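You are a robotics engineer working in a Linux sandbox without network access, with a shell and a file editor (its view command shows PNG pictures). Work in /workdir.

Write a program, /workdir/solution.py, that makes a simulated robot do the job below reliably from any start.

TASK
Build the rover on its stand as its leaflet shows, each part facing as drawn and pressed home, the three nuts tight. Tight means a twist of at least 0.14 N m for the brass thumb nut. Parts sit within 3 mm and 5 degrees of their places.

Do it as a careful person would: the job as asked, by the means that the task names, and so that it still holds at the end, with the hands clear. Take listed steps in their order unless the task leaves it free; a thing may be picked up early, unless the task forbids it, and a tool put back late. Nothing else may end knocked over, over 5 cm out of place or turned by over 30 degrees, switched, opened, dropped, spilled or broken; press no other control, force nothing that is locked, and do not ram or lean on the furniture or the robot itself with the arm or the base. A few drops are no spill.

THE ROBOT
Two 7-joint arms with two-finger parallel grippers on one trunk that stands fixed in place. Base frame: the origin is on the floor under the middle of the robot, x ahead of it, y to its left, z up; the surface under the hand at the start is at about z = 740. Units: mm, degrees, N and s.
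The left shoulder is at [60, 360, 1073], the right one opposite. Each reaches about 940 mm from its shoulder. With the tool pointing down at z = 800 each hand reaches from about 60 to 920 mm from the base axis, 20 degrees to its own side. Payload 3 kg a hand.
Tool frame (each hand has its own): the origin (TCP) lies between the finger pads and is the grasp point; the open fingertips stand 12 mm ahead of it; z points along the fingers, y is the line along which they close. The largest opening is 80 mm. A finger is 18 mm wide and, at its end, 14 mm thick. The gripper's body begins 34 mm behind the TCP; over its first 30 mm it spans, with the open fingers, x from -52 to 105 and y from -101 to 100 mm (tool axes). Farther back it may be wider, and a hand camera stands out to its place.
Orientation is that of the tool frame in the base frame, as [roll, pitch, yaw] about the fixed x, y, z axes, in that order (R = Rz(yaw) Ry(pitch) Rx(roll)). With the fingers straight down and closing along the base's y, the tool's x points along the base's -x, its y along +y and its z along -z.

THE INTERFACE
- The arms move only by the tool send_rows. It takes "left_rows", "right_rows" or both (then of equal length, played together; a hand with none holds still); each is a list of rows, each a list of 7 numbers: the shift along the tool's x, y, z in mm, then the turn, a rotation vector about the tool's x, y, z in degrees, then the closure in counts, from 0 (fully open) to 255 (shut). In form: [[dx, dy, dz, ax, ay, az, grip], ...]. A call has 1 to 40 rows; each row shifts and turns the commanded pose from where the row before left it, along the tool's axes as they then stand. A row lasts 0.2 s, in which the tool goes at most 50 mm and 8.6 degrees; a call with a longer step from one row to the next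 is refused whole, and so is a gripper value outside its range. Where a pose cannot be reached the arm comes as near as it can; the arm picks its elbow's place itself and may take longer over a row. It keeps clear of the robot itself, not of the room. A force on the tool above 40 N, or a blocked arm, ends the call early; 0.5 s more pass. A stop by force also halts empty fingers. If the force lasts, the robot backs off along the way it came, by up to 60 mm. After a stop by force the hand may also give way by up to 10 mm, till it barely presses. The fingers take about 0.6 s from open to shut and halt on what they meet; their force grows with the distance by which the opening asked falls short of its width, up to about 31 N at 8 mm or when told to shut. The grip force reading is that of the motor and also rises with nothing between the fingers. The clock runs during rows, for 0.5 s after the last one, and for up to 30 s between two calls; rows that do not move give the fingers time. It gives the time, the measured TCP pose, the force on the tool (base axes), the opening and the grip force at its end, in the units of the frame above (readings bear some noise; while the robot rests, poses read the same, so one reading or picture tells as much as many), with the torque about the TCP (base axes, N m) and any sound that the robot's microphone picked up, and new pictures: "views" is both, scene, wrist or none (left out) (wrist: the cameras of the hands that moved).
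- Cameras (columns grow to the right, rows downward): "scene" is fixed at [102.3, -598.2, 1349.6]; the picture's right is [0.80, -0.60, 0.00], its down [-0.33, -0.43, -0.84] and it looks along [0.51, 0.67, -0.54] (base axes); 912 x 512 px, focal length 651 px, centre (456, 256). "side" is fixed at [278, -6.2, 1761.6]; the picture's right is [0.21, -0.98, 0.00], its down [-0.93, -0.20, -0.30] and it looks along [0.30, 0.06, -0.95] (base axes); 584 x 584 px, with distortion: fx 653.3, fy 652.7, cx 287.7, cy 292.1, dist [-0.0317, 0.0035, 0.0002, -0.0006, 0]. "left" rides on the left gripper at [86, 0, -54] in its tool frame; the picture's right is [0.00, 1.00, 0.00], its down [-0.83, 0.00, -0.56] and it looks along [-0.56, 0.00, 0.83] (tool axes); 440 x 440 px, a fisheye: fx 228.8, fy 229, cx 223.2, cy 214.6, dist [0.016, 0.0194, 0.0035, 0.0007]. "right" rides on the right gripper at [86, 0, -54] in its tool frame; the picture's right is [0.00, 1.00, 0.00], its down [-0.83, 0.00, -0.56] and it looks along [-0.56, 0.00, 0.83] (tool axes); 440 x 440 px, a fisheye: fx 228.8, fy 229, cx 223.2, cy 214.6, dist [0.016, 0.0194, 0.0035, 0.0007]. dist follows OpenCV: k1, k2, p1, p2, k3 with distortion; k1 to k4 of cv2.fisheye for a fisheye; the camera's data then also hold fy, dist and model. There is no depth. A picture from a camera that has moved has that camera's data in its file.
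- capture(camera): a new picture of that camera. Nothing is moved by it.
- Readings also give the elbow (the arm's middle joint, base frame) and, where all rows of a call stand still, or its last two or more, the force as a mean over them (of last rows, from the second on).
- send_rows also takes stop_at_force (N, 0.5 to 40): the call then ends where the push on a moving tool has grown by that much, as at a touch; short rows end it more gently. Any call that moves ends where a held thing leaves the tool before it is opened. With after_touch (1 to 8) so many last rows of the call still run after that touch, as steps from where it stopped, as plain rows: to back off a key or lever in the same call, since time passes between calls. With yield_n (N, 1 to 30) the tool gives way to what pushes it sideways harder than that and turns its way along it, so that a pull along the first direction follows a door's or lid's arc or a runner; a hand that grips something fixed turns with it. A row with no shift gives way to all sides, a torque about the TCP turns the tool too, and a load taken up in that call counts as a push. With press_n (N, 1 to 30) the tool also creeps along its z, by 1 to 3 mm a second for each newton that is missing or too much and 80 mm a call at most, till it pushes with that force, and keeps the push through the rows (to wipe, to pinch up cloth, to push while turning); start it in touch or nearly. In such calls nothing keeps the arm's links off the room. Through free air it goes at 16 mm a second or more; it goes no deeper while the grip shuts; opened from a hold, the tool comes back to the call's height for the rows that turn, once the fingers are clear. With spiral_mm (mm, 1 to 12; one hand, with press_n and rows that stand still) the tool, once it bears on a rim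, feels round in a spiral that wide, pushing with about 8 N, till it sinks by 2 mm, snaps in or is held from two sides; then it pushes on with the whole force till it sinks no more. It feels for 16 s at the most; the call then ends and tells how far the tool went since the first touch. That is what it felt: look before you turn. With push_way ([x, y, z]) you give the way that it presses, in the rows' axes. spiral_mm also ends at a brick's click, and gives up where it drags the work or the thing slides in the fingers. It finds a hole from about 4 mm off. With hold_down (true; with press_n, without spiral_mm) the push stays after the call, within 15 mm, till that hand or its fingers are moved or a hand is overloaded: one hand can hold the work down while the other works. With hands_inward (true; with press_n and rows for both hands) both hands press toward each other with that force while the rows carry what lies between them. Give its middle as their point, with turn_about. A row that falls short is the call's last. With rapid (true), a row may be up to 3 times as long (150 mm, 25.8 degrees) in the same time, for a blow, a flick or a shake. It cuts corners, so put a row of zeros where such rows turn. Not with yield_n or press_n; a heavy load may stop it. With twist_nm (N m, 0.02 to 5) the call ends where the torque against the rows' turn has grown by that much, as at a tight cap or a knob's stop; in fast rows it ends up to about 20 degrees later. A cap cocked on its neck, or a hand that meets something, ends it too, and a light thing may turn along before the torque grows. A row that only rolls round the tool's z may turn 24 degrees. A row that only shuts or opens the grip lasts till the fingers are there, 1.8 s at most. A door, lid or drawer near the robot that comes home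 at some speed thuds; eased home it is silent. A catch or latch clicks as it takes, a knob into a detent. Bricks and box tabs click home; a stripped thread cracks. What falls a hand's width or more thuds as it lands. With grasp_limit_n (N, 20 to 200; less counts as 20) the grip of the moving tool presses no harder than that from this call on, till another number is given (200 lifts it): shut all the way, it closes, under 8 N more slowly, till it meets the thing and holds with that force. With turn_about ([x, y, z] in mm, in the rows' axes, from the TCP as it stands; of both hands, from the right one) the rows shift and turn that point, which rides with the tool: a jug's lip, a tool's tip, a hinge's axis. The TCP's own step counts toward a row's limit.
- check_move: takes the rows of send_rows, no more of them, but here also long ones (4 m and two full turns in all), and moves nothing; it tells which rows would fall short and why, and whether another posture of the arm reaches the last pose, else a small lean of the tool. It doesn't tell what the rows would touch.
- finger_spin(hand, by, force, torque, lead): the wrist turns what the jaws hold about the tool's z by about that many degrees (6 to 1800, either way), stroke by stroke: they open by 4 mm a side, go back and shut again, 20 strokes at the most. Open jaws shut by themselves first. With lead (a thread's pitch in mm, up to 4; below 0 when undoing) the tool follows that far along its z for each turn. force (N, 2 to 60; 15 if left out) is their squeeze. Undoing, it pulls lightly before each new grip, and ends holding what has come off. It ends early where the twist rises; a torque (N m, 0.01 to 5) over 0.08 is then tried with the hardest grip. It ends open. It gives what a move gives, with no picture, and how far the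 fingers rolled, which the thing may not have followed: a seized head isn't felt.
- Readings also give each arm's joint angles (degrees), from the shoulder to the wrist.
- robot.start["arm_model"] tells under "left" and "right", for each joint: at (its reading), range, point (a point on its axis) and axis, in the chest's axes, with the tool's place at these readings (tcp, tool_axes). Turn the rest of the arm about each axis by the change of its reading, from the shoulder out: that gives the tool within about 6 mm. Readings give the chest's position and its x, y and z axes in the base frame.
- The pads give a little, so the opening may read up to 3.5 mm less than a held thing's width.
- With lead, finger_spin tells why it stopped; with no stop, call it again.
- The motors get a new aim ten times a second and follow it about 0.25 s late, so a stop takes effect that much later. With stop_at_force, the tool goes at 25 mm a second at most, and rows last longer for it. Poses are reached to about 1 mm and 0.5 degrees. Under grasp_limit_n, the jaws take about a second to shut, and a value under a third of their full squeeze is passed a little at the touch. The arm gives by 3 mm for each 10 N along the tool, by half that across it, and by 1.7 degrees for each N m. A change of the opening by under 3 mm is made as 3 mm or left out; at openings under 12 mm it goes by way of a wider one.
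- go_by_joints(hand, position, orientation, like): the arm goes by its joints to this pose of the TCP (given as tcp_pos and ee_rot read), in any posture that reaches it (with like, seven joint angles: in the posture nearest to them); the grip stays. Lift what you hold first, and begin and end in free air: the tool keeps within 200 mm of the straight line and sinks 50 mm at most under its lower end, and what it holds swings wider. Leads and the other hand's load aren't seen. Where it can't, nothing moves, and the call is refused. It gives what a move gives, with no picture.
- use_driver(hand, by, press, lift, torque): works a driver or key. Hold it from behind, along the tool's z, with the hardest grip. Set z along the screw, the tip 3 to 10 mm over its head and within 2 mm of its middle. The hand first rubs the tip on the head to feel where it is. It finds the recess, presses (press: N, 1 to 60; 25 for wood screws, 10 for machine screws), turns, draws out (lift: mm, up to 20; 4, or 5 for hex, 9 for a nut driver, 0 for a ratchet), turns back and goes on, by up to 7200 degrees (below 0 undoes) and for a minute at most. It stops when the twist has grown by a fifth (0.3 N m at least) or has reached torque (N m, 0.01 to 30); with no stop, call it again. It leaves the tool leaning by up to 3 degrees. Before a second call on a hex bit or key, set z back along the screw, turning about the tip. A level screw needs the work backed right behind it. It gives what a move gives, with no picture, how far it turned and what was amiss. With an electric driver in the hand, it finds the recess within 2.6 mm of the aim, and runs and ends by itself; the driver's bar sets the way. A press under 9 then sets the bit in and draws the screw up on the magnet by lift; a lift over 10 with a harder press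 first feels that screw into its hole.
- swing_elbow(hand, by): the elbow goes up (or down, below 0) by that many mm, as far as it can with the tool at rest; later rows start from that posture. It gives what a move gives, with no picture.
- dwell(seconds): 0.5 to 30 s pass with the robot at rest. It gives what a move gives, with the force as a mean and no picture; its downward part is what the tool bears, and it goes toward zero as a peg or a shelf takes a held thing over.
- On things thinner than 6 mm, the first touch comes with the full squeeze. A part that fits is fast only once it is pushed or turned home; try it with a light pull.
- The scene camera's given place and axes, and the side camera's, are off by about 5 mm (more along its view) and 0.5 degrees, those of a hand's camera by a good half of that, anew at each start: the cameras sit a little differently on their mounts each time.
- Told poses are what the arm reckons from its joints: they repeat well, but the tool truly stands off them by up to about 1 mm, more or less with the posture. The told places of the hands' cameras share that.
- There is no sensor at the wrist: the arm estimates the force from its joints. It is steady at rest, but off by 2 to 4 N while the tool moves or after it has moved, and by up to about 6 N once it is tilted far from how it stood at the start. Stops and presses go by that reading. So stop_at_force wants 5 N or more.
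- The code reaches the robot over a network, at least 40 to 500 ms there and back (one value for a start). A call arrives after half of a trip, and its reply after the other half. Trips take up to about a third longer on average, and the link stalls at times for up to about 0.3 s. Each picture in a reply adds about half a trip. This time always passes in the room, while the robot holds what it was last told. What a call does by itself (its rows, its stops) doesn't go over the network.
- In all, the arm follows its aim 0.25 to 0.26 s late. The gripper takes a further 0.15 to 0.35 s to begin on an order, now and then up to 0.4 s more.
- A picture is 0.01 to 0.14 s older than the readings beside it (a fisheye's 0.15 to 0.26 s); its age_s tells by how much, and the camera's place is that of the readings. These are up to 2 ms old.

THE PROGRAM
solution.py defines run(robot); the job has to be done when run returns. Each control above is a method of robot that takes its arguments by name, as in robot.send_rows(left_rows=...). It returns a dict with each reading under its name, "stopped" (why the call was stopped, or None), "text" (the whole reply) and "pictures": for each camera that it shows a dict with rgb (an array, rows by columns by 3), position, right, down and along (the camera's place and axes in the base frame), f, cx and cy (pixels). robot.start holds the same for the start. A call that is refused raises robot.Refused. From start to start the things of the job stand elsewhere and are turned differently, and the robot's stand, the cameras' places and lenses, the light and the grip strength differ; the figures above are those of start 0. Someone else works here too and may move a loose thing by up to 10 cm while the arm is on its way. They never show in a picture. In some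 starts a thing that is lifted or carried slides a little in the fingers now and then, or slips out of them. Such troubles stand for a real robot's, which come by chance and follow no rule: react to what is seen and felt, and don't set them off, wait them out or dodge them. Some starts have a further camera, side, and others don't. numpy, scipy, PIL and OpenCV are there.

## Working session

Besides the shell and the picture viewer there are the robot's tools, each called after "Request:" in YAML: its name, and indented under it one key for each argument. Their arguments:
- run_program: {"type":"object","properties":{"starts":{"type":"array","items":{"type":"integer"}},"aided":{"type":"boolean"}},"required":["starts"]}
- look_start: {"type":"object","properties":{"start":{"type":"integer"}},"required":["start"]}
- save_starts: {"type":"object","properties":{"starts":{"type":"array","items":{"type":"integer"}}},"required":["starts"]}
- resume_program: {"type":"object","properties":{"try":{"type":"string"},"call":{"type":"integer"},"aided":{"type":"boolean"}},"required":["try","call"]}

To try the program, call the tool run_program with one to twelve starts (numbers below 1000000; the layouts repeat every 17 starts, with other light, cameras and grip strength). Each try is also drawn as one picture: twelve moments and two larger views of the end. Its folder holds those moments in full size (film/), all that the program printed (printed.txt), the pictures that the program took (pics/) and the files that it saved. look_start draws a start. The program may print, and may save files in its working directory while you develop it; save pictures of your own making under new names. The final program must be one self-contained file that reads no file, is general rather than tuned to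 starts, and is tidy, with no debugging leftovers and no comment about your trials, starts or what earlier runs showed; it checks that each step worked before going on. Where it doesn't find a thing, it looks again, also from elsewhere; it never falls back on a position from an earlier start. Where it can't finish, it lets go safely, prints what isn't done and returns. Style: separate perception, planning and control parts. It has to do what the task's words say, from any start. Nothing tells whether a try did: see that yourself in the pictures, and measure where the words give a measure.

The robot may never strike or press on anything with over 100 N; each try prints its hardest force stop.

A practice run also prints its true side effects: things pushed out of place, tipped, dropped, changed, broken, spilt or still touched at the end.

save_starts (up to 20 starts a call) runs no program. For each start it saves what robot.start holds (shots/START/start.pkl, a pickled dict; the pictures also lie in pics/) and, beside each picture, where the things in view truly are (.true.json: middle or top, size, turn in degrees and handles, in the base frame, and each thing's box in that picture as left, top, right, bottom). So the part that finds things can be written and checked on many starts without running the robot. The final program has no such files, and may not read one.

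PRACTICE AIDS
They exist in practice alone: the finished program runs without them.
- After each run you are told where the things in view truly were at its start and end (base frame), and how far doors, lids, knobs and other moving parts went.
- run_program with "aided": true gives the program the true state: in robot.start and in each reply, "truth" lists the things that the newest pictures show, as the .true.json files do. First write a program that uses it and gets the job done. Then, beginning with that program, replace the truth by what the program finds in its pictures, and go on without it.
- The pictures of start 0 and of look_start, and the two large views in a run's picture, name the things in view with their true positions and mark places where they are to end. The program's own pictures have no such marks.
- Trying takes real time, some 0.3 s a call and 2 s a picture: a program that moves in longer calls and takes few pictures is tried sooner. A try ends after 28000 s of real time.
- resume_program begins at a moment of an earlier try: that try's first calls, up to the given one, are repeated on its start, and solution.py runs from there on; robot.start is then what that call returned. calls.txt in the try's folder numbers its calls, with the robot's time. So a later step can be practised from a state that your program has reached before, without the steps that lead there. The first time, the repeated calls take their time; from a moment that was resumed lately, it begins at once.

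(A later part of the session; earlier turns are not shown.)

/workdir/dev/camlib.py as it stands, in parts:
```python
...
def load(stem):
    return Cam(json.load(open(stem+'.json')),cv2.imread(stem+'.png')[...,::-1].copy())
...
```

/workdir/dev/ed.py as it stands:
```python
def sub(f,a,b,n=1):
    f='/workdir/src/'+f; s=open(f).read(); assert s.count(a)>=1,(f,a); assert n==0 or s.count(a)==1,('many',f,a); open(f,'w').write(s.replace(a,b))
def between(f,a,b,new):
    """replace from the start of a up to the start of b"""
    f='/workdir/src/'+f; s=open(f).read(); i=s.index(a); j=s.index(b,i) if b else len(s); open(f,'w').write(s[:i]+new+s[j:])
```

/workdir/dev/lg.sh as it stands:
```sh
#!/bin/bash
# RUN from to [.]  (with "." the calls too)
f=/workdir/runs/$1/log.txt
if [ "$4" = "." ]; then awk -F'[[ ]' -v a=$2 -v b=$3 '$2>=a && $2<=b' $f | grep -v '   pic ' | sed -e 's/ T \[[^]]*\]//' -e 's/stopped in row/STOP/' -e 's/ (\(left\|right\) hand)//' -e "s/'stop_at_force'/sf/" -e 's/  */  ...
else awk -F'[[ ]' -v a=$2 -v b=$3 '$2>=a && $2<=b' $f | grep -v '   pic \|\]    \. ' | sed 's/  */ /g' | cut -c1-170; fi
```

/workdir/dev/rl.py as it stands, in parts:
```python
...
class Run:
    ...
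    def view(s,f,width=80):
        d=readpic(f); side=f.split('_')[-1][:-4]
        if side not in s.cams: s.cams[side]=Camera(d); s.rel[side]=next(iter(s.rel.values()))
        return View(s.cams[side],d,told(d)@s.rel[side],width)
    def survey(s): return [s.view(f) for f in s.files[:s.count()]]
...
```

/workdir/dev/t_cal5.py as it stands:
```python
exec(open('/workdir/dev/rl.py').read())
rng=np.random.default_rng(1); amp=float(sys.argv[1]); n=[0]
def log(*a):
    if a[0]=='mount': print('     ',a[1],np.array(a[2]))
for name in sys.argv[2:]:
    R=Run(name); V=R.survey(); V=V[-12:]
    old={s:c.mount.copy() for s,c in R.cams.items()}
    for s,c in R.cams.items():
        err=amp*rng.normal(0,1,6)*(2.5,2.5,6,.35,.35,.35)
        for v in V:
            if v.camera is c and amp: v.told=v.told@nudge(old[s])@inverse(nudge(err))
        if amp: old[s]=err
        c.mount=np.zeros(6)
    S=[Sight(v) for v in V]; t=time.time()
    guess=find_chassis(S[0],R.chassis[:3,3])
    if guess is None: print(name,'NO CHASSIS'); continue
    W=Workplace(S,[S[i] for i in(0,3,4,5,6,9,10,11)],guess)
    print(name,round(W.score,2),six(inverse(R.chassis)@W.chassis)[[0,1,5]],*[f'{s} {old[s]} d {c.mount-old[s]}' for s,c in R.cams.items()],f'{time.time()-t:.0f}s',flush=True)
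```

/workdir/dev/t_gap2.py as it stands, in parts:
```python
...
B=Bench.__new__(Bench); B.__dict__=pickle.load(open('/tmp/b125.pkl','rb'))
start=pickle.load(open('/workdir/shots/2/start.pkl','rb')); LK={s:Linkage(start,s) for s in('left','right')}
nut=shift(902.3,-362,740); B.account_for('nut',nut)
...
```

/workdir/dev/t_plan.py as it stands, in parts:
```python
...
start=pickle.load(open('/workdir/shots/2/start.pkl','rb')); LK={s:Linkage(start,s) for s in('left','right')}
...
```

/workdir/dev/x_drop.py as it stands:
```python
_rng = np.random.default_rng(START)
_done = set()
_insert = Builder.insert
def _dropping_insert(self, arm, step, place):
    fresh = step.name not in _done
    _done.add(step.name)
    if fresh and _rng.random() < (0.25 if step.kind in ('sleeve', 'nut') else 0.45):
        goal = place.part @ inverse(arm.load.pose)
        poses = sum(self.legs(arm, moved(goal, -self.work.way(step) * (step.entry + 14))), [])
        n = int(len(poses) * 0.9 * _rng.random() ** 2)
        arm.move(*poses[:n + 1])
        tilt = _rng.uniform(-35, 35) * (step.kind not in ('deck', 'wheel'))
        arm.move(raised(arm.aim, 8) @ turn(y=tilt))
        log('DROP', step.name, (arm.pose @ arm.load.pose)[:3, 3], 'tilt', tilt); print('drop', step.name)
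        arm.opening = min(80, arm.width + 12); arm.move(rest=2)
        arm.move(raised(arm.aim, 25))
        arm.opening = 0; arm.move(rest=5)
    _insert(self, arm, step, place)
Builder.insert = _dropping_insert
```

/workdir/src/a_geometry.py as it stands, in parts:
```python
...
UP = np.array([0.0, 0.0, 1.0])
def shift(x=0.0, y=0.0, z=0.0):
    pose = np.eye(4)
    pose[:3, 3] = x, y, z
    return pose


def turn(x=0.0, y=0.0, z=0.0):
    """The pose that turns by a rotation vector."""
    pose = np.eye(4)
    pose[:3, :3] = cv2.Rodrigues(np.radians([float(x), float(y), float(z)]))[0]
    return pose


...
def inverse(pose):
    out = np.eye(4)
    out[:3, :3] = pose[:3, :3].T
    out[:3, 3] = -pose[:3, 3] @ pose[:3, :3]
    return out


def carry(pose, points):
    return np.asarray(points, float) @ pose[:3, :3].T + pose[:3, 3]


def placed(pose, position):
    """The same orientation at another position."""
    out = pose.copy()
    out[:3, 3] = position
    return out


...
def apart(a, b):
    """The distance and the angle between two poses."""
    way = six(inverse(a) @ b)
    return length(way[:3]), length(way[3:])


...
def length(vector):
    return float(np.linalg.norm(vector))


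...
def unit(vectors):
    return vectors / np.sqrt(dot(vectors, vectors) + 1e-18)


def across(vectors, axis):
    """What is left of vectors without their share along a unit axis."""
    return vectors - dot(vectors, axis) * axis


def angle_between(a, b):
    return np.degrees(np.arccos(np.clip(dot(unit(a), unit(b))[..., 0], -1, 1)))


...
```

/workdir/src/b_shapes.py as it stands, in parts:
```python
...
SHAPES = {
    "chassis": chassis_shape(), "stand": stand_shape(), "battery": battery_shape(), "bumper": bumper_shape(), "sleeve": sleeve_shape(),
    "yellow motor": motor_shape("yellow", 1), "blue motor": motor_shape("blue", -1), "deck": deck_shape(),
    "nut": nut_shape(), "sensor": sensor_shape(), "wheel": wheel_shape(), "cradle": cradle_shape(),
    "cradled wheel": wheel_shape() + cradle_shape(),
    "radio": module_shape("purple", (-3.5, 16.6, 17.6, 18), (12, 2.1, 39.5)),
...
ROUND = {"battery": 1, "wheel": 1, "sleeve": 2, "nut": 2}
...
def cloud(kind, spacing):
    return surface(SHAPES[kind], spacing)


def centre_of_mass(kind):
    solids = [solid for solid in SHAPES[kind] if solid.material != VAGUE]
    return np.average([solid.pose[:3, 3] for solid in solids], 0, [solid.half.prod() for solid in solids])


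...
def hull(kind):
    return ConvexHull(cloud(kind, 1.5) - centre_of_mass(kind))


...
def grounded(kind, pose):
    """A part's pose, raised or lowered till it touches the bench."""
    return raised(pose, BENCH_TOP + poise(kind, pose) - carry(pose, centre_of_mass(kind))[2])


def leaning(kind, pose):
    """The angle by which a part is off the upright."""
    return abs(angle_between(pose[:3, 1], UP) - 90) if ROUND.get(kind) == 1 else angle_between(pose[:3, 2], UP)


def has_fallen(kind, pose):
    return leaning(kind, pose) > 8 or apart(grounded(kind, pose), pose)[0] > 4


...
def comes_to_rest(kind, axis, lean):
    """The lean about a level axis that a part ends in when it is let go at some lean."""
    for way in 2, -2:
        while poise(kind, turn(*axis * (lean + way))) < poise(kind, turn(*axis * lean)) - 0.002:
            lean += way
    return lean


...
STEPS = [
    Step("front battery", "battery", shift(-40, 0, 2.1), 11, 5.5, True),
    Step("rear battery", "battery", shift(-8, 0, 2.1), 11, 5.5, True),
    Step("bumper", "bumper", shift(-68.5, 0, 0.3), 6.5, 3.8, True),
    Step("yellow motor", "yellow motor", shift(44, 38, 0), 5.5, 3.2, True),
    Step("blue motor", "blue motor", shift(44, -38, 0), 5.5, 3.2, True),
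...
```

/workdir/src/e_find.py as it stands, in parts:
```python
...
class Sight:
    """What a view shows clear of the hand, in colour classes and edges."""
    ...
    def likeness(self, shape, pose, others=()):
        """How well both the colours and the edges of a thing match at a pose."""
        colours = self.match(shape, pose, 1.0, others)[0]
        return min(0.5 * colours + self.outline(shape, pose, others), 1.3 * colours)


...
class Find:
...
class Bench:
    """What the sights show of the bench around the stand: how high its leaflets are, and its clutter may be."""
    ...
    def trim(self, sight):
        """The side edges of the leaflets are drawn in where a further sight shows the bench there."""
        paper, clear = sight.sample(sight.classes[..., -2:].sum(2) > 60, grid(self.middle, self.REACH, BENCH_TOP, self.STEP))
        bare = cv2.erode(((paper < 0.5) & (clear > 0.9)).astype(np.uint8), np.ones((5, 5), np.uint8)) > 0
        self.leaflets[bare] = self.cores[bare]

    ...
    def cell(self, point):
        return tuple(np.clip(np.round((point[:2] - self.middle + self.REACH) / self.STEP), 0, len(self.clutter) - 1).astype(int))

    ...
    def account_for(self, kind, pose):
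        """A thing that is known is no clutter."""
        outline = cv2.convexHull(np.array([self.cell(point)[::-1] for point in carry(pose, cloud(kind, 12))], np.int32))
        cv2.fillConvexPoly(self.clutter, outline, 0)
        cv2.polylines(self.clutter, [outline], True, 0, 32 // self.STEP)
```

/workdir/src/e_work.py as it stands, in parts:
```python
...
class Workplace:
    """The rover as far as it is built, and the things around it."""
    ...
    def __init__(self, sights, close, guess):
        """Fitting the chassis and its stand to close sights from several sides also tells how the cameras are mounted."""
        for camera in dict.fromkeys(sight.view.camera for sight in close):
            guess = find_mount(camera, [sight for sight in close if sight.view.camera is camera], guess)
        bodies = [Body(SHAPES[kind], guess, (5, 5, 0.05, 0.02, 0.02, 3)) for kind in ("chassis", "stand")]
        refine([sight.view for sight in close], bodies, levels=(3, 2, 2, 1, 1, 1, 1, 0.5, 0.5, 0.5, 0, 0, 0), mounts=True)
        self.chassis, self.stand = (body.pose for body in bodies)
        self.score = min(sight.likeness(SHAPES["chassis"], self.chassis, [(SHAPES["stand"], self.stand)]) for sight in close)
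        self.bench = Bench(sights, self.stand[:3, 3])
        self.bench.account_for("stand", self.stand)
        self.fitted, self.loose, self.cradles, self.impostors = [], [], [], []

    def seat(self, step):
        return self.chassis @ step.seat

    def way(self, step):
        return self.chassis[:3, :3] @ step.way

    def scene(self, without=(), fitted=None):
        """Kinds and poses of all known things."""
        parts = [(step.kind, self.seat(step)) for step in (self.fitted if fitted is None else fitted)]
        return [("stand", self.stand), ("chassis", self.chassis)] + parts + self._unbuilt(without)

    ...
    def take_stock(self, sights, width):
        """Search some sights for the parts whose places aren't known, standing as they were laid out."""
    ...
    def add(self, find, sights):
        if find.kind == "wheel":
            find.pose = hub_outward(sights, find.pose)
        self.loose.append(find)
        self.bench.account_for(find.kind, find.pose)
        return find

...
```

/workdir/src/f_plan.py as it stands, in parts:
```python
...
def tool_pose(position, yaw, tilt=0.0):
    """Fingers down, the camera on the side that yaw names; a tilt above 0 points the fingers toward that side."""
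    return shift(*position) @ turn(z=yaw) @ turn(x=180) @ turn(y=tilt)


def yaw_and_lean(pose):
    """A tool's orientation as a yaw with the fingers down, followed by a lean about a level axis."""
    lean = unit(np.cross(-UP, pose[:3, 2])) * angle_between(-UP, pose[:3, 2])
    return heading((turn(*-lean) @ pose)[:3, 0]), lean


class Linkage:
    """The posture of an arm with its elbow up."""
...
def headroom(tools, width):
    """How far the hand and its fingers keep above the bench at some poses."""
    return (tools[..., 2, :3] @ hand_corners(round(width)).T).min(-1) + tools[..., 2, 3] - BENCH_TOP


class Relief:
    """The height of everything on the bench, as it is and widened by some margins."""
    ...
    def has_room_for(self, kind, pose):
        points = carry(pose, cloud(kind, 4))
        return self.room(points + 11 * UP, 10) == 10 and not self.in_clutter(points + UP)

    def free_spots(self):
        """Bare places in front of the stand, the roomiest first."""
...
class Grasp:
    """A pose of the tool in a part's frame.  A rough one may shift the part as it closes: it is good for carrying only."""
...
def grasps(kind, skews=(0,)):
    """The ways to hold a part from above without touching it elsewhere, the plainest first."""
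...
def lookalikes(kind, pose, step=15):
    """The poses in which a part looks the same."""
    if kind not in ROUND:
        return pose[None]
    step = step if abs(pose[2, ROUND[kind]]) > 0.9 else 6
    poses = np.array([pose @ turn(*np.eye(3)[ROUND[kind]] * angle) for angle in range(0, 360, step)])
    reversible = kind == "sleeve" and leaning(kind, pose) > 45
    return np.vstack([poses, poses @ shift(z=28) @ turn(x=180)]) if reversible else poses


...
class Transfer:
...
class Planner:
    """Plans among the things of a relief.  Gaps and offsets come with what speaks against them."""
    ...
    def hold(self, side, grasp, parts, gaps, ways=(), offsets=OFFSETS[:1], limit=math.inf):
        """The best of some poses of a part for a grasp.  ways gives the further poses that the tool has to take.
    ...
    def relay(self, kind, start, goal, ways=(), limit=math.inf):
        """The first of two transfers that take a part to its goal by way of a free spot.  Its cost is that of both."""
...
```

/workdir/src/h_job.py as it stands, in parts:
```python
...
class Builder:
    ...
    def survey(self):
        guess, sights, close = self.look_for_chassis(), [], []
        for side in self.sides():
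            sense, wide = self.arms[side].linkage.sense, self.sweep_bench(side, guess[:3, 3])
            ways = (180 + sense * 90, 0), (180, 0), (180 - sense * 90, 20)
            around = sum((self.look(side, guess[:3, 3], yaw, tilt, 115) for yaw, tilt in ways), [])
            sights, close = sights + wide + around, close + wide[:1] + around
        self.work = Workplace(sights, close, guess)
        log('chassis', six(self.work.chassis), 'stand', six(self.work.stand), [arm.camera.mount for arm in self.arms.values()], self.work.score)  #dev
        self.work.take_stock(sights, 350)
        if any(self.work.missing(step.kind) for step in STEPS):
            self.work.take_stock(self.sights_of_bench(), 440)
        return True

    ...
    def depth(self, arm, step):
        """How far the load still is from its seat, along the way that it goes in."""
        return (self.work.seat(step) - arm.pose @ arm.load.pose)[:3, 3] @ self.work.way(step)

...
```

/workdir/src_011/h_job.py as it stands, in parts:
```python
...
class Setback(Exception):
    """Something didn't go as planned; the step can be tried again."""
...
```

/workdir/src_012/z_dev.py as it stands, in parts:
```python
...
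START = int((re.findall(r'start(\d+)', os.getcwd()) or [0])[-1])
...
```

```bash
cd /workdir; f() { grep -v "^\[[0-9]* t=[0-9]*\]    \. \|    pic " runs/$1/log.txt | awk -F'[[ ]' -v a=$2 -v b=$3 '$2>=a && $2<=b' | cut -c1-200; }; f 013_start134 45 75; echo; f 013_start134 490 535; echo; f 013_start136 55 270; echo; f 013_start136 400 460; echo; f 013_start142 1140 1190
```

```text
[48 t=94] confirm battery 1.03 [ 1.8 -0.1 -0.1]
[52 t=99] confirm battery 0.00 [-0.6  1.6 -0.9]
[53 t=101] SETBACK the part isn't between the fingers
[53 t=101] take battery [620.5 241.5 740. ] left cost 5.6 tilt 0 rough False width 14.0 pick 3.4 open 64 place 1.2 [ 512.   26.    0. -112.] [657.  55.   4. -57.]
[57 t=110] confirm battery -0.01 [ 5.  -4.5  0.5]
[57 t=110] SETBACK the part isn't where it was
[69 t=128]   search battery 0 0 1 1.10 [661.  163.9 747. ] up [0.0, -0.0, 1.0]
[69 t=128] discover battery 1.10 [661.  163.9 747. ] up [0.0, -0.0, 1.0] yaw 34.23 fallen False
[72 t=145] take battery [543.8 176.7 740. ] right cost 6.7 tilt 6 rough False width 14.0 pick 3.4 open 30 place 2.2 [665.  55.   7.   4.] [596.  49.   4. -61.]

[494 t=778] DROP rear nut [ 787.4 -191.4  858.1] tilt -5.28
[497 t=782] SETBACK the part slipped out of the fingers
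[510 t=798]   search nut 0 0 7 0.88 [ 831.  -201.9  750.9] up [0.8, 0.08, 0.6]
[510 t=798]   search nut 0 5 7 0.88 [ 831.1 -202.   748.4] up [0.69, -0.11, 0.71]
[510 t=798] discover nut 0.88 [ 831.1 -202.   748.4] up [0.69, -0.11, 0.71] yaw -68.34 fallen True
[510 t=798] SETBACK there is no way to take the part
[522 t=821]   search nut 0 0 7 0.88 [ 831.  -201.6  750.9] up [0.8, 0.08, 0.6]
[522 t=821]   search nut 0 5 7 0.84 [ 830.6 -201.8  749. ] up [0.59, -0.26, 0.77]
[534 t=839]   search nut 0 0 7 0.92 [ 830.8 -200.7  750.9] up [0.8, 0.08, 0.6]
[534 t=839] discover nut 0.92 [ 830.8 -200.7  750.9] up [0.8, 0.08, 0.6] yaw 87.46 fallen True
[534 t=839] SETBACK there is no way to take the part

[58 t=113] DROP front battery [471.5 151.3 805.6] tilt -26.85
[61 t=118] SETBACK the part slipped out of the fingers
[73 t=134] discover battery 0.00 [476.8 158.3 747. ] up [0.0, 0.0, 1.0] yaw 0.00 fallen False
[122 t=191]   search battery 0 0 1 1.03 [466.1 138.4 764.6] up [0.0, -1.0, -0.0]
[122 t=191] discover battery 1.03 [466.1 138.4 764.6] up [0.0, -1.0, -0.0] yaw -1.91 fallen True
[124 t=212] take battery [465.9 131.4 765.2] left cost 3.4 tilt -48 rough True width 14.0 pick 0.1 open 30 place 0.3 [512.  64.  30. -21.] [ 482.   48.   13. -167.]
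[128 t=218] confirm battery 1.06 [ 0.3 -0.   0.2]
[132 t=223] confirm battery 0.98 [0.2 0.  0.6]
[135 t=228] SETBACK the fingers didn't close on the part
[146 t=242]   search battery 0 0 1 0.93 [587.6 265.7 747. ] up [-0.0, -0.0, 1.0]
[146 t=242] discover battery 0.93 [587.6 265.7 747. ] up [-0.0, -0.0, 1.0] yaw -148.33 fallen False
[146 t=242] take battery [538.9 302.5 740. ] left cost 4.1 tilt 0 rough False width 14.0 pick 1.9 open 30 place 1.2 [429.  23.   6. -73.] [604.  47.   4. -64.]
[150 t=250] confirm battery 0.98 [ 0.3 -0.6 -0.6]
[154 t=255] confirm battery 0.86 [ 0.4 -0.2  0.3]
[163 t=264]   slide [0. 0. 0.] score 0.49674433 width 12.60 12.60
[171 t=276]   felt front battery 3.32
[175 t=281]   pressed front battery -1.77 True
[179 t=285] seat front battery 0.98 [-0.4 -0.1 -0.5] rover [ 0.2  0.6 -0.1  0.   0.   0.1]
[179 t=285] DONE front battery True
[179 t=285] ===== rear battery
[179 t=285] take battery [587.3 266.2 740. ] left cost 6.9 tilt 6 rough False width 14.0 pick 3.7 open 42 place 1.1 [482.  28.  10. -40.] [ 659.   43.    7. -125.]
[183 t=296] confirm battery 0.99 [1.2 0.4 0.7]
[187 t=301] confirm battery 0.92 [-0.4  0.7 -0.1]
[218 t=351]   search battery 0 0 1 1.09 [ 550.1 -211.8  747. ] up [0.0, 0.0, 1.0]
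[218 t=351] discover battery 1.09 [ 550.1 -211.8  747. ] up [0.0, 0.0, 1.0] yaw 89.88 fallen False
[222 t=359] take battery [ 550.7 -211.8  740. ] left cost 1.5 tilt 0 rough False width 14.0 pick 0.6 open 30 place 0.9 [675.  50.   0.  49.] [612.  42.   0. -62.]
[227 t=368] confirm battery 0.99 [ 0.6 -1.  -0. ]
[231 t=373] confirm battery 0.86 [ 0.1 -0.7  0.3]
[237 t=381] DROP rear battery [631.7 -50.3 858. ] tilt 0.43
[240 t=386] SETBACK the part slipped out of the fingers
[258 t=413]   search battery 0 0 5 0.74 [633.8 -52.5 765.4] up [0.25, 0.97, 0.02]
[258 t=413]   search battery 0 5 5 0.83 [629.  -47.7 767.9] up [0.09, 0.99, 0.05]
[269 t=431]   search battery 0 0 5 0.78 [633.2 -54.  765.4] up [0.25, 0.97, 0.02]
[269 t=431]   search battery 0 5 5 0.87 [628.5 -50.  767.6] up [-0.0, 1.0, 0.0]
[269 t=431] discover battery 0.87 [628.5 -50.  767.6] up [-0.0, 1.0, 0.0] yaw 13.38 fallen True
[269 t=431] take battery [626.9 -43.2 767. ] right cost 4.0 tilt 72 rough True width 14.0 pick 0.3 open 30 place 0.3 [ 573.   38.   30. -111.] [504.  56.  48.  30.]

[404 t=671] DROP yellow motor [590.4 326.6 828.6] tilt 21.65
[407 t=675] SETBACK the part slipped out of the fingers
[425 t=696]   search yellow motor 0 0 8 1.02 [592.4 310.6 749.9] up [0.0, 1.0, 0.0]
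[425 t=696] discover yellow motor 1.02 [592.4 310.6 749.9] up [0.0, 1.0, 0.0] yaw -100.30 fallen True
[425 t=696] take yellow motor [603.6 311.  749.5] left cost 8.7 tilt 90 rough True width 64.0 pick 2.0 open 74 place 2.1 [460.  20.   0.  -5.] [526.  70.  46.  23.]
[429 t=719] confirm yellow motor 0.89 [-0.4  0.1 -0.5]
[433 t=724] confirm yellow motor 0.04 [ 1.1 -0.  -0.5]
[434 t=726] SETBACK the part isn't between the fingers
[434 t=726] take yellow motor [604.2 311.3 749.6] left cost 12.6 tilt 90 rough True width 64.0 pick 5.9 open 74 place 1.1 [451.  18.   1.  -3.] [524.  71.  46.  24.]
[438 t=731] confirm yellow motor 0.01 [-0.1  1.4 -3.6]
[438 t=731] SETBACK the part isn't where it was
[449 t=745]   search yellow motor 0 0 6 1.00 [646.2 287.4 749.9] up [-0.0, 1.0, 0.0]
[449 t=745] discover yellow motor 1.00 [646.2 287.4 749.9] up [-0.0, 1.0, 0.0] yaw -119.56 fallen True
[449 t=745] SETBACK there is no way to take the part
[459 t=782]   search yellow motor 0 0 6 1.03 [645.8 288.  749.9] up [0.0, 1.0, 0.0]
[459 t=782] discover yellow motor 1.03 [645.8 288.  749.9] up [0.0, 1.0, 0.0] yaw -119.60 fallen True
[459 t=782] SETBACK there is no way to take the part

[1140 t=1762] confirm radio 0.93 [-0.2  0.4  0.7]
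[1146 t=1771] DROP radio module [ 708.4 -173.9  860.5] tilt 30.88
[1149 t=1775] SETBACK the part slipped out of the fingers
[1163 t=1793]   search radio 0 0 1 0.88 [ 758.7 -148.   750.6] up [0.0, -0.78, 0.62]
[1163 t=1793]   search radio 0 5 1 0.83 [ 759.  -147.9  750. ] up [0.01, -0.77, 0.64]
[1175 t=1812]   search radio 0 0 1 0.90 [ 758.9 -148.   750.6] up [0.0, -0.78, 0.62]
[1175 t=1812] discover radio 0.90 [ 758.9 -148.   750.6] up [0.0, -0.78, 0.62] yaw -81.84 fallen True
[1175 t=1812] SETBACK there is no way to take the part
[1187 t=1836]   search radio 0 0 1 0.89 [ 758.8 -148.   750.6] up [0.0, -0.78, 0.62]
[1187 t=1836] discover radio 0.89 [ 758.8 -148.   750.6] up [0.0, -0.78, 0.62] yaw -81.88 fallen True
[1187 t=1836] SETBACK there is no way to take the part
```

```bash
cd /workdir; python3 - <<'E'
exec(open('/workdir/dev/ed.py').read())
between('b_shapes.py','''def comes_to_rest(''','''class Step:''','''@functools.lru_cache(maxsize=None)
def lean_at_rest(kind, up):
    """How far off the upright a part ends when it is let go on the bench; up is the upright in its frame till then."""
    up, corners = unit(np.array(up)), hull(kind).points[hull(kind).vertices]
    ways = unit(np.array([way for way in itertools.product(range(-2, 3), repeat=3) if any(way)], float))
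    while True:
        ups = np.vstack([up, unit(up + 0.035 * unit(across(ways, up)))])
        best = ((corners @ ups.T).min(0) + 0.003 * np.eye(len(ups))[0]).argmax()
        if not best:
            return abs(angle_between(up, np.eye(3)[1]) - 90) if ROUND.get(kind) == 1 else angle_between(up, UP)
        up = ups[best]


''')
between('f_plan.py','''@functools.lru_cache(maxsize=None)
def grasps_all_round''','''def lookalikes''','''def rough_grasps(kind, frames, tilts, slack):
    """The ways to pinch a part about its middle, the tool tilted in one of some frames, where the pads meet it opposite each other.

    slack is how far the two touches may be out of line, as a share of the width."""
    found = []
    for frame, tilt, aside, bite in itertools.product(frames, tilts, (0, 5, -5), (7, 4, 1, -2)):
        pose = placed(frame, centre_of_mass(kind)) @ tool_pose((0, 0, 0), 0, tilt) @ shift(aside, 0, bite - 12)
        x, y, z = carry(inverse(pose), cloud(kind, 1.5)).T
        between, on_pad = (abs(x) < 10) & (z < 13), (abs(x) < 8) & (abs(z - 3) < 8)
        if on_pad.any() and np.ptp(y[between]) < 75.5:
            ends = y[between].min(), y[between].max()
            touches = [np.c_[x, z][on_pad & (abs(y - end) < 0.3 + 3 * slack)] for end in ends]
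            if all(len(touch) for touch in touches):
                low, high = np.maximum(*(touch.min(0) for touch in touches)), np.minimum(*(touch.max(0) for touch in touches))
                if (high - low).min() > -1.5 - slack * np.ptp(ends) and (slack or (high - low).max() > 4):
                    cost = 12 / max((high - low).max(), 4) + length((low + high) / 2 - (-aside, 12 - bite)) / 10 + (7 - bite) / 6
                    found.append(Grasp(pose @ shift(y=np.mean(ends)), np.ptp(ends), cost - min((high - low).min(), 0) / 2, tilt, True))
    return sorted(found, key=price)


@functools.lru_cache(maxsize=None)
def grasps_all_round(kind):
    """The ways to pinch a part along its x or its y, from whatever side."""
    yaws = {1: (90, 270), 2: (0,)}.get(ROUND.get(kind), (0, 90, 180, 270))
    return rough_grasps(kind, [turn(z=yaw) for yaw in yaws], range(-180, 180, 6), 0)


def grasps_from_above(kind, pose):
    """The ways to pinch a part as it lies, in whatever direction."""
    return rough_grasps(kind, [inverse(pose) @ turn(z=yaw) for yaw in range(0, 360, 15)], range(-36, 49, 12), 0.3)


''')
between('f_plan.py','''    def picks(self''','''    def relay(self''','''    def lifts(self, kind, starts, ways, limit, spread):
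        """Transfers without a place for those of some grasps that cost up to spread more than the best."""
        found = []
        for grasp, side in itertools.product(ways, self.linkages):
            if grasp.cost < limit:
                pick = self.pick(side, kind, grasp, starts, limit - grasp.cost)
                if pick.cost < math.inf:
                    found.append(Transfer(grasp.cost + pick.cost, side, grasp, pick))
                    limit = min(limit, found[-1].cost + spread)
        return sorted(found, key=price)

    def picks(self, kind, start, limit=math.inf):
        """The best ways just to lift a part."""
        starts = lookalikes(kind, start, 5)
        if has_fallen(kind, start):
            found = self.lifts(kind, starts[::3], grasps_all_round(kind), limit, 8)
        else:
            found = self.lifts(kind, starts, grasps(kind, self.SKEWS), limit, 2.5)[:12]
        return found or self.lifts(kind, start[None], grasps_from_above(kind, start), limit, 3)

    def righting(self, kind, picks):
        """The transfer, among some picks, that leaves a fallen part as near to upright as can be at a free spot."""
        options, best, spots = [], Transfer(math.inf), self.relief.free_spots()[:4]
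        for leg, tilt in itertools.product(picks, range(-36, 67, 6)):
            parts = [tool_pose((0, 0, 0), 0, tilt + slip) @ inverse(leg.grasp.pose) for slip in (0, -6, 6)]
            ends = np.array([lean_at_rest(kind, tuple(part[2, :3].round(2))) for part in parts])
            options.append((leg.cost + np.mean(5 * (ends > 8) + ends / 12) + leaning(kind, parts[0]) / 12, leg, parts[0]))
        for cost, leg, part in sorted(options, key=first):
            if cost >= best.cost - 0.2:
                break
            part = grounded(kind, placed(part, (0, 0, 0)))
            lowest = headroom(part @ leg.grasp.pose, 40)
            if lowest > 2 and cost + 4 * (lowest < 4.3) < best.cost - 0.2:
                parts = [shift(*spot[:2]) @ turn(z=yaw) @ part for spot in spots for yaw in range(0, 360, 30)]
                parts = np.array([pose for pose in parts if self.relief.has_room_for(kind, pose)]).reshape(-1, 4, 4)
                place = self.hold(leg.side, leg.grasp, parts, ((79.9 - leg.grasp.width, 0), (12, 1.5)), limit=best.cost - cost)
                if place.cost < math.inf:
                    best = Transfer(cost + place.cost, leg.side, leg.grasp, leg.pick, place)
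        return best

''')
E
(timeout 570 python3 -u dev/t_right.py 0 battery nut sleeve wheel bumper deck driver > /tmp/r1.txt 2>&1 &  timeout 570 python3 -u dev/t_right.py 0 "yellow motor" sensor radio > /tmp/r2.txt 2>&1; wait); tail -n+2 /tmp/r1.txt; tail -n+2 /tmp/r2.txt
```

```text
battery 1304 0.2s
  up [ 0. -1.  0.] at [518.  26.]: [3 w14 24/48 18>0] 7.9s
  up [0.2 1.  0. ] at [648. 199.]: [3 w14 52/12 12>0] 8.4s
nut 598 0.1s
  up [-0.  0. -1.] at [ 591. -291.]: [27 w22 18/48 114>90] [5 w22 12/48 30>0] 1.6s
  up [1. 0. 0.] at [ 821. -292.]: [6 w22 24/36 30>0] 1.5s
  up [0.8 0.1 0.6] at [ 697. -241.]: [4 w22 8/48 12>0] 1.6s
sleeve 658 0.1s
  up [1.  0.1 0. ] at [769. -43.]: [19 w14 17/60 18>0] 0.8s
wheel 1372 0.4s
  up [ 0. -1.  0.] at [ 829. -173.]: [5 w56 18/66 6>0] 1.2s
  up [0. 1. 0.] at [763. 248.]: [5 w56 18/66 6>0] 2.0s
bumper 2432 0.5s
  up [-0.  0. -1.] at [755. 179.]: [29 w21 42/36 102>112] [25 w75 10/48 54>90] [16 w75 6/54 30>30] [7 w56 0/30 0>0] 1.9s
  up [-1.  0.  0.] at [678. 204.]: [10 w75 18/48 24>0] 1.7s
  up [0.7 0.  0.7] at [ 770. -224.]: [3 w56 20/24 0>0] 1.4s
  up [1. 0. 0.] at [691. -85.]: [15 w56 6/48 36>43] [3 w56 11/48 6>6] 1.8s
deck 18 0.8s
  up [-0.  0. -1.] at [649. 256.]: NONE(0) 1.0s
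driver 2580 0.5s
  up [-0.  0. -1.] at [ 543. -191.]: [25 w22 24/48 108>102] [6 w22 24/42 36>1] 3.7s
  up [-0.  -1.  -0.2] at [ 762. -247.]: [19 w34 19/54 66>66] [5 w34 6/54 18>18] [2 w34 12/30 0>0] 2.2s
  up [ 0.   1.  -0.2] at [ 709. -238.]: [14 w34 17/54 30>30] [2 w34 18/12 0>0] 2.3s
  up [0.  0.8 0.6] at [ 558. -213.]: [4 w34 3/48 6>0] 2.5s
  up [ 0.  -0.8  0.6] at [554. -41.]: [4 w34 9/42 0>0] 2.9s
  up [-0.4 -0.7 -0.6] at [609. 122.]: [27 w34 29/36 78>78] [6 w34 36/24 18>18] [2 w34 18/0 0>0] 2.0s
  up [-0.4  0.7 -0.6] at [ 653. -170.]: [27 w34 23/54 72>72] [6 w34 0/54 18>18] [2 w34 12/30 0>0] 1.7s
  up [ 0.9  0.  -0.4] at [ 575. -143.]: [7 w22 25/54 36>0] 2.6s
  up [0.8 0.  0.6] at [ 598. -192.]: [3 w22 8/48 12>0] 2.4s
  up [-0.8  0.   0.6] at [627. 147.]: [5 w22 8/48 12>0] 2.9s
  up [-1.   0.  -0.2] at [644.  47.]: [4 w22 23/48 30>0] 2.6s
  up [-0.9 -0.2 -0.3] at [ 708. -284.]: [16 w22 9/60 48>51] [3 w22 9/48 12>0] 2.3s
  up [-0.9  0.2 -0.3] at [601. 243.]: [5 w22 51/24 36>0] 1.9s
yellow motor 2446 0.8s
  up [0. 1. 0.] at [518.  26.]: [7 w64 6/48 36>1] 2.6s
  up [-0.  0. -1.] at [648. 199.]: [23 w19 24/66 90>90] [5 w19 0/54 36>0] 3.3s
  up [ 0.4 -0.9  0. ] at [ 591. -291.]: [8 w52 48/30 26>1] 2.4s
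  up [ 0.3 -0.9  0.2] at [ 821. -292.]: [8 w64 24/24 36>1] 0.8s
  up [ 0.3 -0.9 -0.4] at [ 697. -241.]: [8 w64 29/54 36>1] 1.1s
  up [-1.  0.  0.] at [769. -43.]: [10 w19 24/54 12>0] 3.5s
  up [-0.9 -0.5  0. ] at [ 829. -173.]: [22 w23 12/48 87>90] [7 w64 0/54 36>0] 2.8s
  up [-0.8 -0.6  0.2] at [763. 248.]: [9 w29 0/48 65>1] 3.4s
  up [1. 0. 0.] at [755. 179.]: [8 w37 6/60 24>0] 0.8s
sensor 2524 0.6s
  up [-1.  0.  0.] at [678. 204.]: [8 w42 24/54 12>0] 0.7s
  up [1. 0. 0.] at [ 770. -224.]: [8 w43 24/60 6>0] 1.5s
  up [ 0.2  0.  -1. ] at [691. -85.]: [25 w11 26/48 108>90] [5 w14 8/54 42>1] 2.8s
  up [0.  0.6 0.8] at [569. 107.]: [3 w14 7/42 0>0] 4.1s
  up [ 0.  -0.6  0.8] at [598.  12.]: [1 w14 29/6 0>0] 2.9s
  up [0.1 1.  0. ] at [553. 160.]: [5 w14 13/54 24>0] 2.7s
  up [ 0.1 -1.   0. ] at [ 609. -327.]: [6 w14 7/48 48>0] 2.4s
radio 2576 0.6s
  up [ 0.   1.  -0.3] at [592. 175.]: [13 w34 27/54 24>0] 2.3s
  up [-0.  -1.  -0.3] at [ 639. -123.]: [14 w34 27/54 24>24] [2 w34 12/12 0>0] 2.7s
  up [0.  0.8 0.6] at [540. 244.]: [4 w34 9/48 12>0] 2.1s
  up [ 0.  -0.8  0.6] at [ 495. -189.]: [3 w34 33/12 6>0] 2.1s
  up [0. 1. 0.] at [505. 240.]: [10 w34 42/24 24>0] 2.9s
  up [ 0. -1.  0.] at [570. -28.]: [10 w34 42/24 24>24] [2 w34 6/30 0>0] 2.5s
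  up [ 0.7  0.  -0.7] at [ 698. -267.]: [20 w22 39/24 72>51] [3 w22 15/48 18>0] 3.0s
  up [ 0.8  0.  -0.5] at [ 518. -207.]: [16 w22 14/60 48>51] [3 w22 15/48 18>0] 2.7s
  up [0.8 0.  0.6] at [ 556. -119.]: [3 w22 2/42 12>0] 2.5s
  up [-0.8  0.   0.6] at [ 483. -198.]: [3 w22 8/48 12>0] 2.4s
  up [-1.   0.  -0.1] at [ 756. -147.]: [5 w22 12/48 36>0] 2.2s
  up [-0.8  0.5 -0.3] at [ 778. -253.]: [15 w25 12/54 62>51] [3 w22 3/42 12>0] 2.3s
  up [-0.8 -0.5 -0.3] at [ 490. -213.]: [15 w25 24/48 58>0] 3.3s
```

```bash
cd /workdir; python3 - <<'E'
exec(open('/workdir/dev/ed.py').read())
sub('f_plan.py','''                    found.append(Grasp(pose @ shift(y=np.mean(ends)), np.ptp(ends), cost - min((high - low).min(), 0) / 2, tilt, True))
''','''                    cost += 20 * slack - min((high - low).min(), 0) / 2
                    found.append(Grasp(pose @ shift(y=np.mean(ends)), np.ptp(ends), cost, tilt, True))
''')
E
cat > dev/t_stuck.py <<'E'
exec(open('/workdir/dev/rl.py').read())
start=pickle.load(open('/workdir/shots/2/start.pkl','rb')); LK={s:Linkage(start,s) for s in('left','right')}
def state(name,nfit):
    R=Run(name); V=R.survey()[-12:]; S=[Sight(v) for v in V]
    W=Workplace.__new__(Workplace); W.chassis,W.stand=R.chassis,R.stand; W.bench=Bench(S,W.stand[:3,3]); W.bench.account_for('stand',W.stand)
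    W.fitted,W.loose,W.cradles,W.impostors=[],[],[],[]; W.take_stock(S,350); W.fitted=STEPS[:nfit]
    return R,W
for name,nfit,call,gone in (('013_start134',9,534,(788,-200)),('013_start136',3,459,(613,308)),('013_start142',14,1187,(715,-360))):
    R,W=state(name,nfit); recs=[r for r in R.R if r['label']=='discover' and r['call']==call]
    kind=STEPS[nfit].kind; left={s.kind for s in STEPS[nfit:]}
    W.loose=[f for f in W.loose if f.kind in left and length(f.pose[:2,3]-gone)>15]
    for r in recs: W.bench.trim(Sight(R.view(R.files[r['pic']-1-recs[::-1].index(r)])))
    find=W.add(Find(kind,recs[0]['scene'][0][1],.9),[]); t=time.time()
    picks=Planner(LK,Relief(W.bench,W.scene())).picks(kind,find.pose); tr=Planner(LK,Relief(W.bench,W.scene([find]))).righting(kind,picks)
    print(name,kind,find.centre,len(picks),tr.cost,[(f.kind,f.pose[:2,3].round()) for f in W.loose if apart(f.pose,find.pose)[0]<130],f'{time.time()-t:.0f}s')
    if picks: p=picks[0]; print('  ',p.cost,p.side,p.grasp.width,p.pick.opening,yaw_and_lean(p.pick.tool))
    print('   leaflet foot',[int(np.argmax(W.bench.leaflets[:,W.bench.cell(find.centre+(0,d,0))[1]]>0)*2+W.bench.middle[0]-520) for d in(-40,0,40)])
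E
python3 dev/t_stuck.py; python3 dev/vw.py 013_start134 534 013_start136 459,132 013_start142 1187
```

```text
Traceback (most recent call last):
  File "/workdir/dev/t_stuck.py", line 12, in <module>
    for r in recs: W.bench.trim(Sight(R.view(R.files[r['pic']-1-recs[::-1].index(r)])))
                                                                ~~~~~~~~~~~~~~~~^^^
ValueError: The truth value of an array with more than one element is ambiguous. Use a.any() or a.all()
```

View /workdir/pics/m.png

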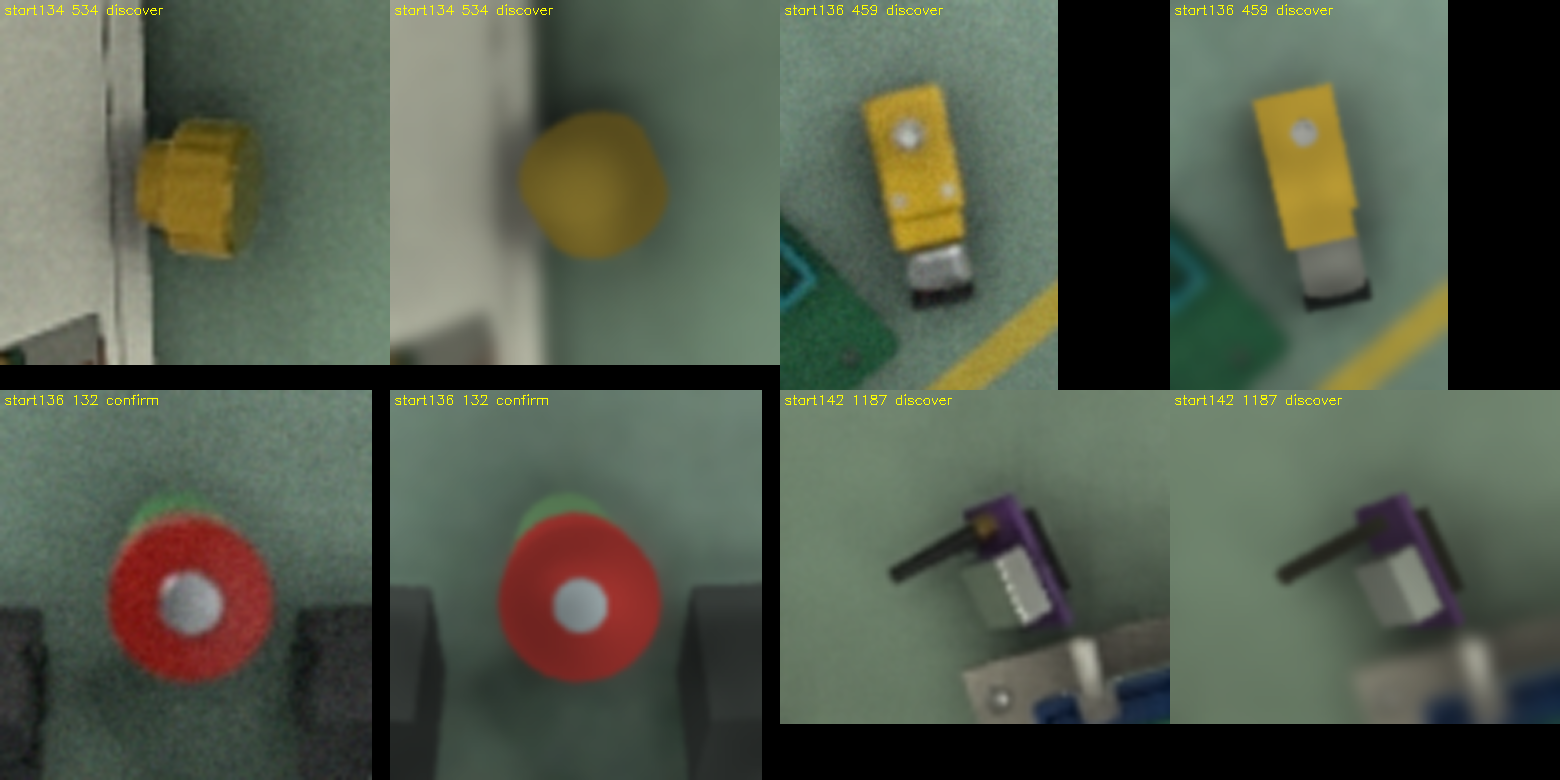

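```bash
cd /workdir; python3 - <<'E'
s=open('/workdir/dev/t_stuck.py').read()
s=s.replace("for r in recs: W.bench.trim(Sight(R.view(R.files[r['pic']-1-recs[::-1].index(r)])))","SS=[Sight(R.view(R.files[recs[0]['pic']-1-k])) for k in range(3)]; [W.bench.trim(s) for s in SS]")
open('/workdir/dev/t_stuck.py','w').write(s)
E
python3 dev/t_stuck.py; dev/lg.sh 013_start136 124 137 . | cut -c1-200
```

```text
013_start134 nut [ 830.84 -200.74  750.9 ] 11 26.104330563265577 [('nut', array([ 830., -194.]))] 8s
   12.052770249032504 right 23.016267698511626 39.016267698511626 (180.0, array([  0., -12.,   0.]))
   leaflet foot [842, 842, 844]
013_start136 yellow motor [645.79 288.01 749.9 ] 84 15.554859072117996 [('deck', array([740., 272.])), ('wheel', array([605., 195.])), ('yellow motor', array([656., 285.]))] 6s
   7.645193832846289 left 22.11027994380113 38.11027994380113 (59.99999999999999, array([-0., -0.,  0.]))
   leaflet foot [1031, 1031, 1031]
013_start142 radio [ 758.84 -148.02  750.56] 7 15.080415264732665 [('radio', array([ 751., -149.]))] 7s
   12.095364912124165 right 24.543062268004167 40.543062268004164 (-75.00000000000004, array([11.59,  3.11, -0.  ]))
   leaflet foot [850, 850, 852]
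[124 t=212] . r n=1 [ 429.7 -600.4 1030.4] yaw=155 err=0.7/0.2 w=80.0 F [-1.4 -0.4 -0.9] q [-12 -17 -20 142 -7 54 -2] 
[124 t=212] take battery [465.9 131.4 765.2] left cost 3.4 tilt -48 rough True width 14.0 pick 0.1 open 30 place 0.3 [512. 64. 30. -21.] [ 482. 48. 13. -167.]
[125 t=216] . l n=15 [467.2 120.3 827.9] yaw=98 err=1.0/0.1 w=30.0 F [1.3 1.3 1.2] q [ 20 30 21 118 -38 74 -17] 
[126 t=217] . l n=1 [466.8 121.4 827.5] yaw=98 err=1.1/0.2 w=30.0 F [1.6 1.4 1.1] q [ 20 30 21 118 -38 74 -17] 
[127 t=218] . l n=1 [466.8 121.4 827.6] yaw=98 err=1.0/0.2 w=30.0 F [1.5 1.3 1.1] q [ 20 30 21 118 -38 74 -17] 
[128 t=218] confirm battery 1.06 [ 0.3 -0. 0.2]
[129 t=219] . l n=3 [467.3 120.3 809.8] yaw=98 err=0.9/0.4 w=30.0 F [2. 0.4 2.9] q [ 20 33 20 117 -39 73 -16] 
[130 t=222] . l n=9 {sf: 7} [468. 120.7 768.1] yaw=98 err=0.5/0.4 w=30.0 F [ 1.5 -0.4 1. ] q [ 21 38 19 115 -41 70 -13] 
[131 t=223] . l n=1 [467.9 120.8 768.2] yaw=98 err=0.4/0.4 w=30.0 F [ 1.6 -0.5 0.9] q [ 21 38 19 115 -41 70 -13] 
[132 t=223] confirm battery 0.98 [0.2 0. 0.6]
[133 t=225] . l n=2 [468. 120.8 768.3] yaw=98 err=0.4/0.3 w=0.0 F [ 1.8 -0.4 0.9] q [ 21 38 19 115 -41 70 -14] 
[134 t=226] . l n=2 [468. 120.8 768.3] yaw=98 err=0.4/0.3 w=30.0 F [ 1.8 -0.4 0.8] q [ 21 38 19 115 -41 70 -14] 
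[135 t=228] . l n=5 [467.3 120.9 828.7] yaw=98 err=0.4/0.3 w=30.0 F [1.9 1.8 1.2] q [ 20 30 21 118 -37 74 -17] 
[135 t=228] SETBACK the fingers didn't close on the part
[136 t=230] . l n=7 [502.7 103.8 904.4] yaw=137 err=0.9/0.2 w=30.0 F [1.2 1.1 1.9] q [ 8 14 23 127 -10 50 -6] 
[137 t=231] . l n=1 [502.6 104.2 904.1] yaw=137 err=0.4/0.3 w=30.0 F [1.1 1.2 1.8] q [ 8 14 23 127 -10 51 -6] 
```

```bash
cd /workdir; python3 - <<'E'
exec(open('/workdir/dev/ed.py').read())
sub('f_plan.py','''    step = step if abs(pose[2, ROUND[kind]]) > 0.9 else 6
    poses = np.array([pose @ turn(*np.eye(3)[ROUND[kind]] * angle) for angle in range(0, 360, step)])
''','''    step, middle = step if abs(pose[2, ROUND[kind]]) > 0.9 else 6, shift(*centre_of_mass(kind))
    poses = np.array([pose @ middle @ turn(*np.eye(3)[ROUND[kind]] * angle) @ inverse(middle) for angle in range(0, 360, step)])
''')
sub('b_shapes.py','''def centre_of_mass(kind):''','''@functools.lru_cache(maxsize=None)
def centre_of_mass(kind):''')
sub('h_job.py','''        return (self.work.seat(step) - arm.pose @ arm.load.pose)[:3, 3] @ self.work.way(step)''',
'''        seat, load = (carry(pose, centre_of_mass(step.kind)) for pose in (self.work.seat(step), arm.pose @ arm.load.pose))
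        return (seat - load) @ self.work.way(step)''')
sub('e_work.py','''        self.score = min(sight.likeness(SHAPES["chassis"], self.chassis, [(SHAPES["stand"], self.stand)]) for sight in close)
''','''        self.agreement = min(sight.likeness(SHAPES["chassis"], self.chassis, [(SHAPES["stand"], self.stand)]) for sight in close)
''')
sub('h_job.py','self.work.score)  #dev\n','''self.work.agreement)  #dev
        if self.work.agreement < 0.5:
            raise Setback("the pictures of the chassis don't agree")
''')
s=open('/workdir/dev/t_cal5.py').read(); open('/workdir/dev/t_cal5.py','w').write(s.replace('W.score','W.agreement'))
s=open('/workdir/dev/x_drop.py').read(); open('/workdir/dev/x_drop.py','w').write(s.replace("if fresh and _rng","if fresh and START % 2 == 0 and _rng"))
E
grep -n "centre_of_mass" src/*.py | head -40; python3 dev/t_plan.py 0 3 6 7 11 2>&1 | cut -c1-200
```

```text
src/b_shapes.py:185:def centre_of_mass(kind):
src/b_shapes.py:192:    return ConvexHull(cloud(kind, 1.5) - centre_of_mass(kind))
src/b_shapes.py:202:    return raised(pose, BENCH_TOP + poise(kind, pose) - carry(pose, centre_of_mass(kind))[2])
src/e_find.py:151:        return carry(self.pose, centre_of_mass(self.kind))
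src/e_find.py:201:            body = Body(shape, pose, (8, 8, play, 3 * play, 3 * play, 15), shift(*carry(pose, centre_of_mass(kind))))
src/e_work.py:125:        twins = [carry(pose, centre_of_mass(kind)) for name, pose in scene if name == kind]
src/e_work.py:154:        body = Body(shape, guess, (spread, spread, play, 2 * play, 2 * play, spin), shift(*carry(guess, centre_of_mass(find.kind))))
src/f_plan.py:184:        pose = placed(frame, centre_of_mass(kind)) @ tool_pose((0, 0, 0), 0, tilt) @ shift(aside, 0, bite - 12)
src/f_plan.py:215:    step, middle = step if abs(pose[2, ROUND[kind]]) > 0.9 else 6, shift(*centre_of_mass(kind))
src/h_job.py:283:        seat, load = (carry(pose, centre_of_mass(step.kind)) for pose in (self.work.seat(step), arm.pose @ arm.load.pose))
src/h_job.py:376:                aside = across(find.centre - carry(work.seat(step), centre_of_mass(step.kind)), work.way(step))
start 0 [681.  30.]
   rear nut 0.3 right g=0.1 tilt=-6 pick=0.0 place=0.2 open=16 [686.  55.   6. -65.]  stroke 2.5 left tilt 0 230 arc 250 [0.6s]
   left nut 0.2 right g=0.0 tilt=0 pick=0.0 place=0.2 open=16 [650.  51.   0. -54.]  stroke 2.5 left tilt 0 230 arc 250 [0.8s]
   right nut 0.5 right g=0.3 tilt=12 pick=0.0 place=0.2 open=16 [620.  51.  15. -63.]  stroke 2.5 left tilt 0 220 arc 240 [0.7s]
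Traceback (most recent call last):
  File "/workdir/dev/t_plan.py", line 30, in <module>
    if leg.cost<math.inf: msg=f'RELAY {leg.cost:.1f} pick {leg.pick.cost:.1f} tilt {leg.grasp.tilt} skew {leg.grasp.skew} open {leg.pick.opening-leg.grasp.width:.0f}'
                                                                                                          ^^^^^^^^^^^^^^
AttributeError: 'Grasp' object has no attribute 'skew'
```

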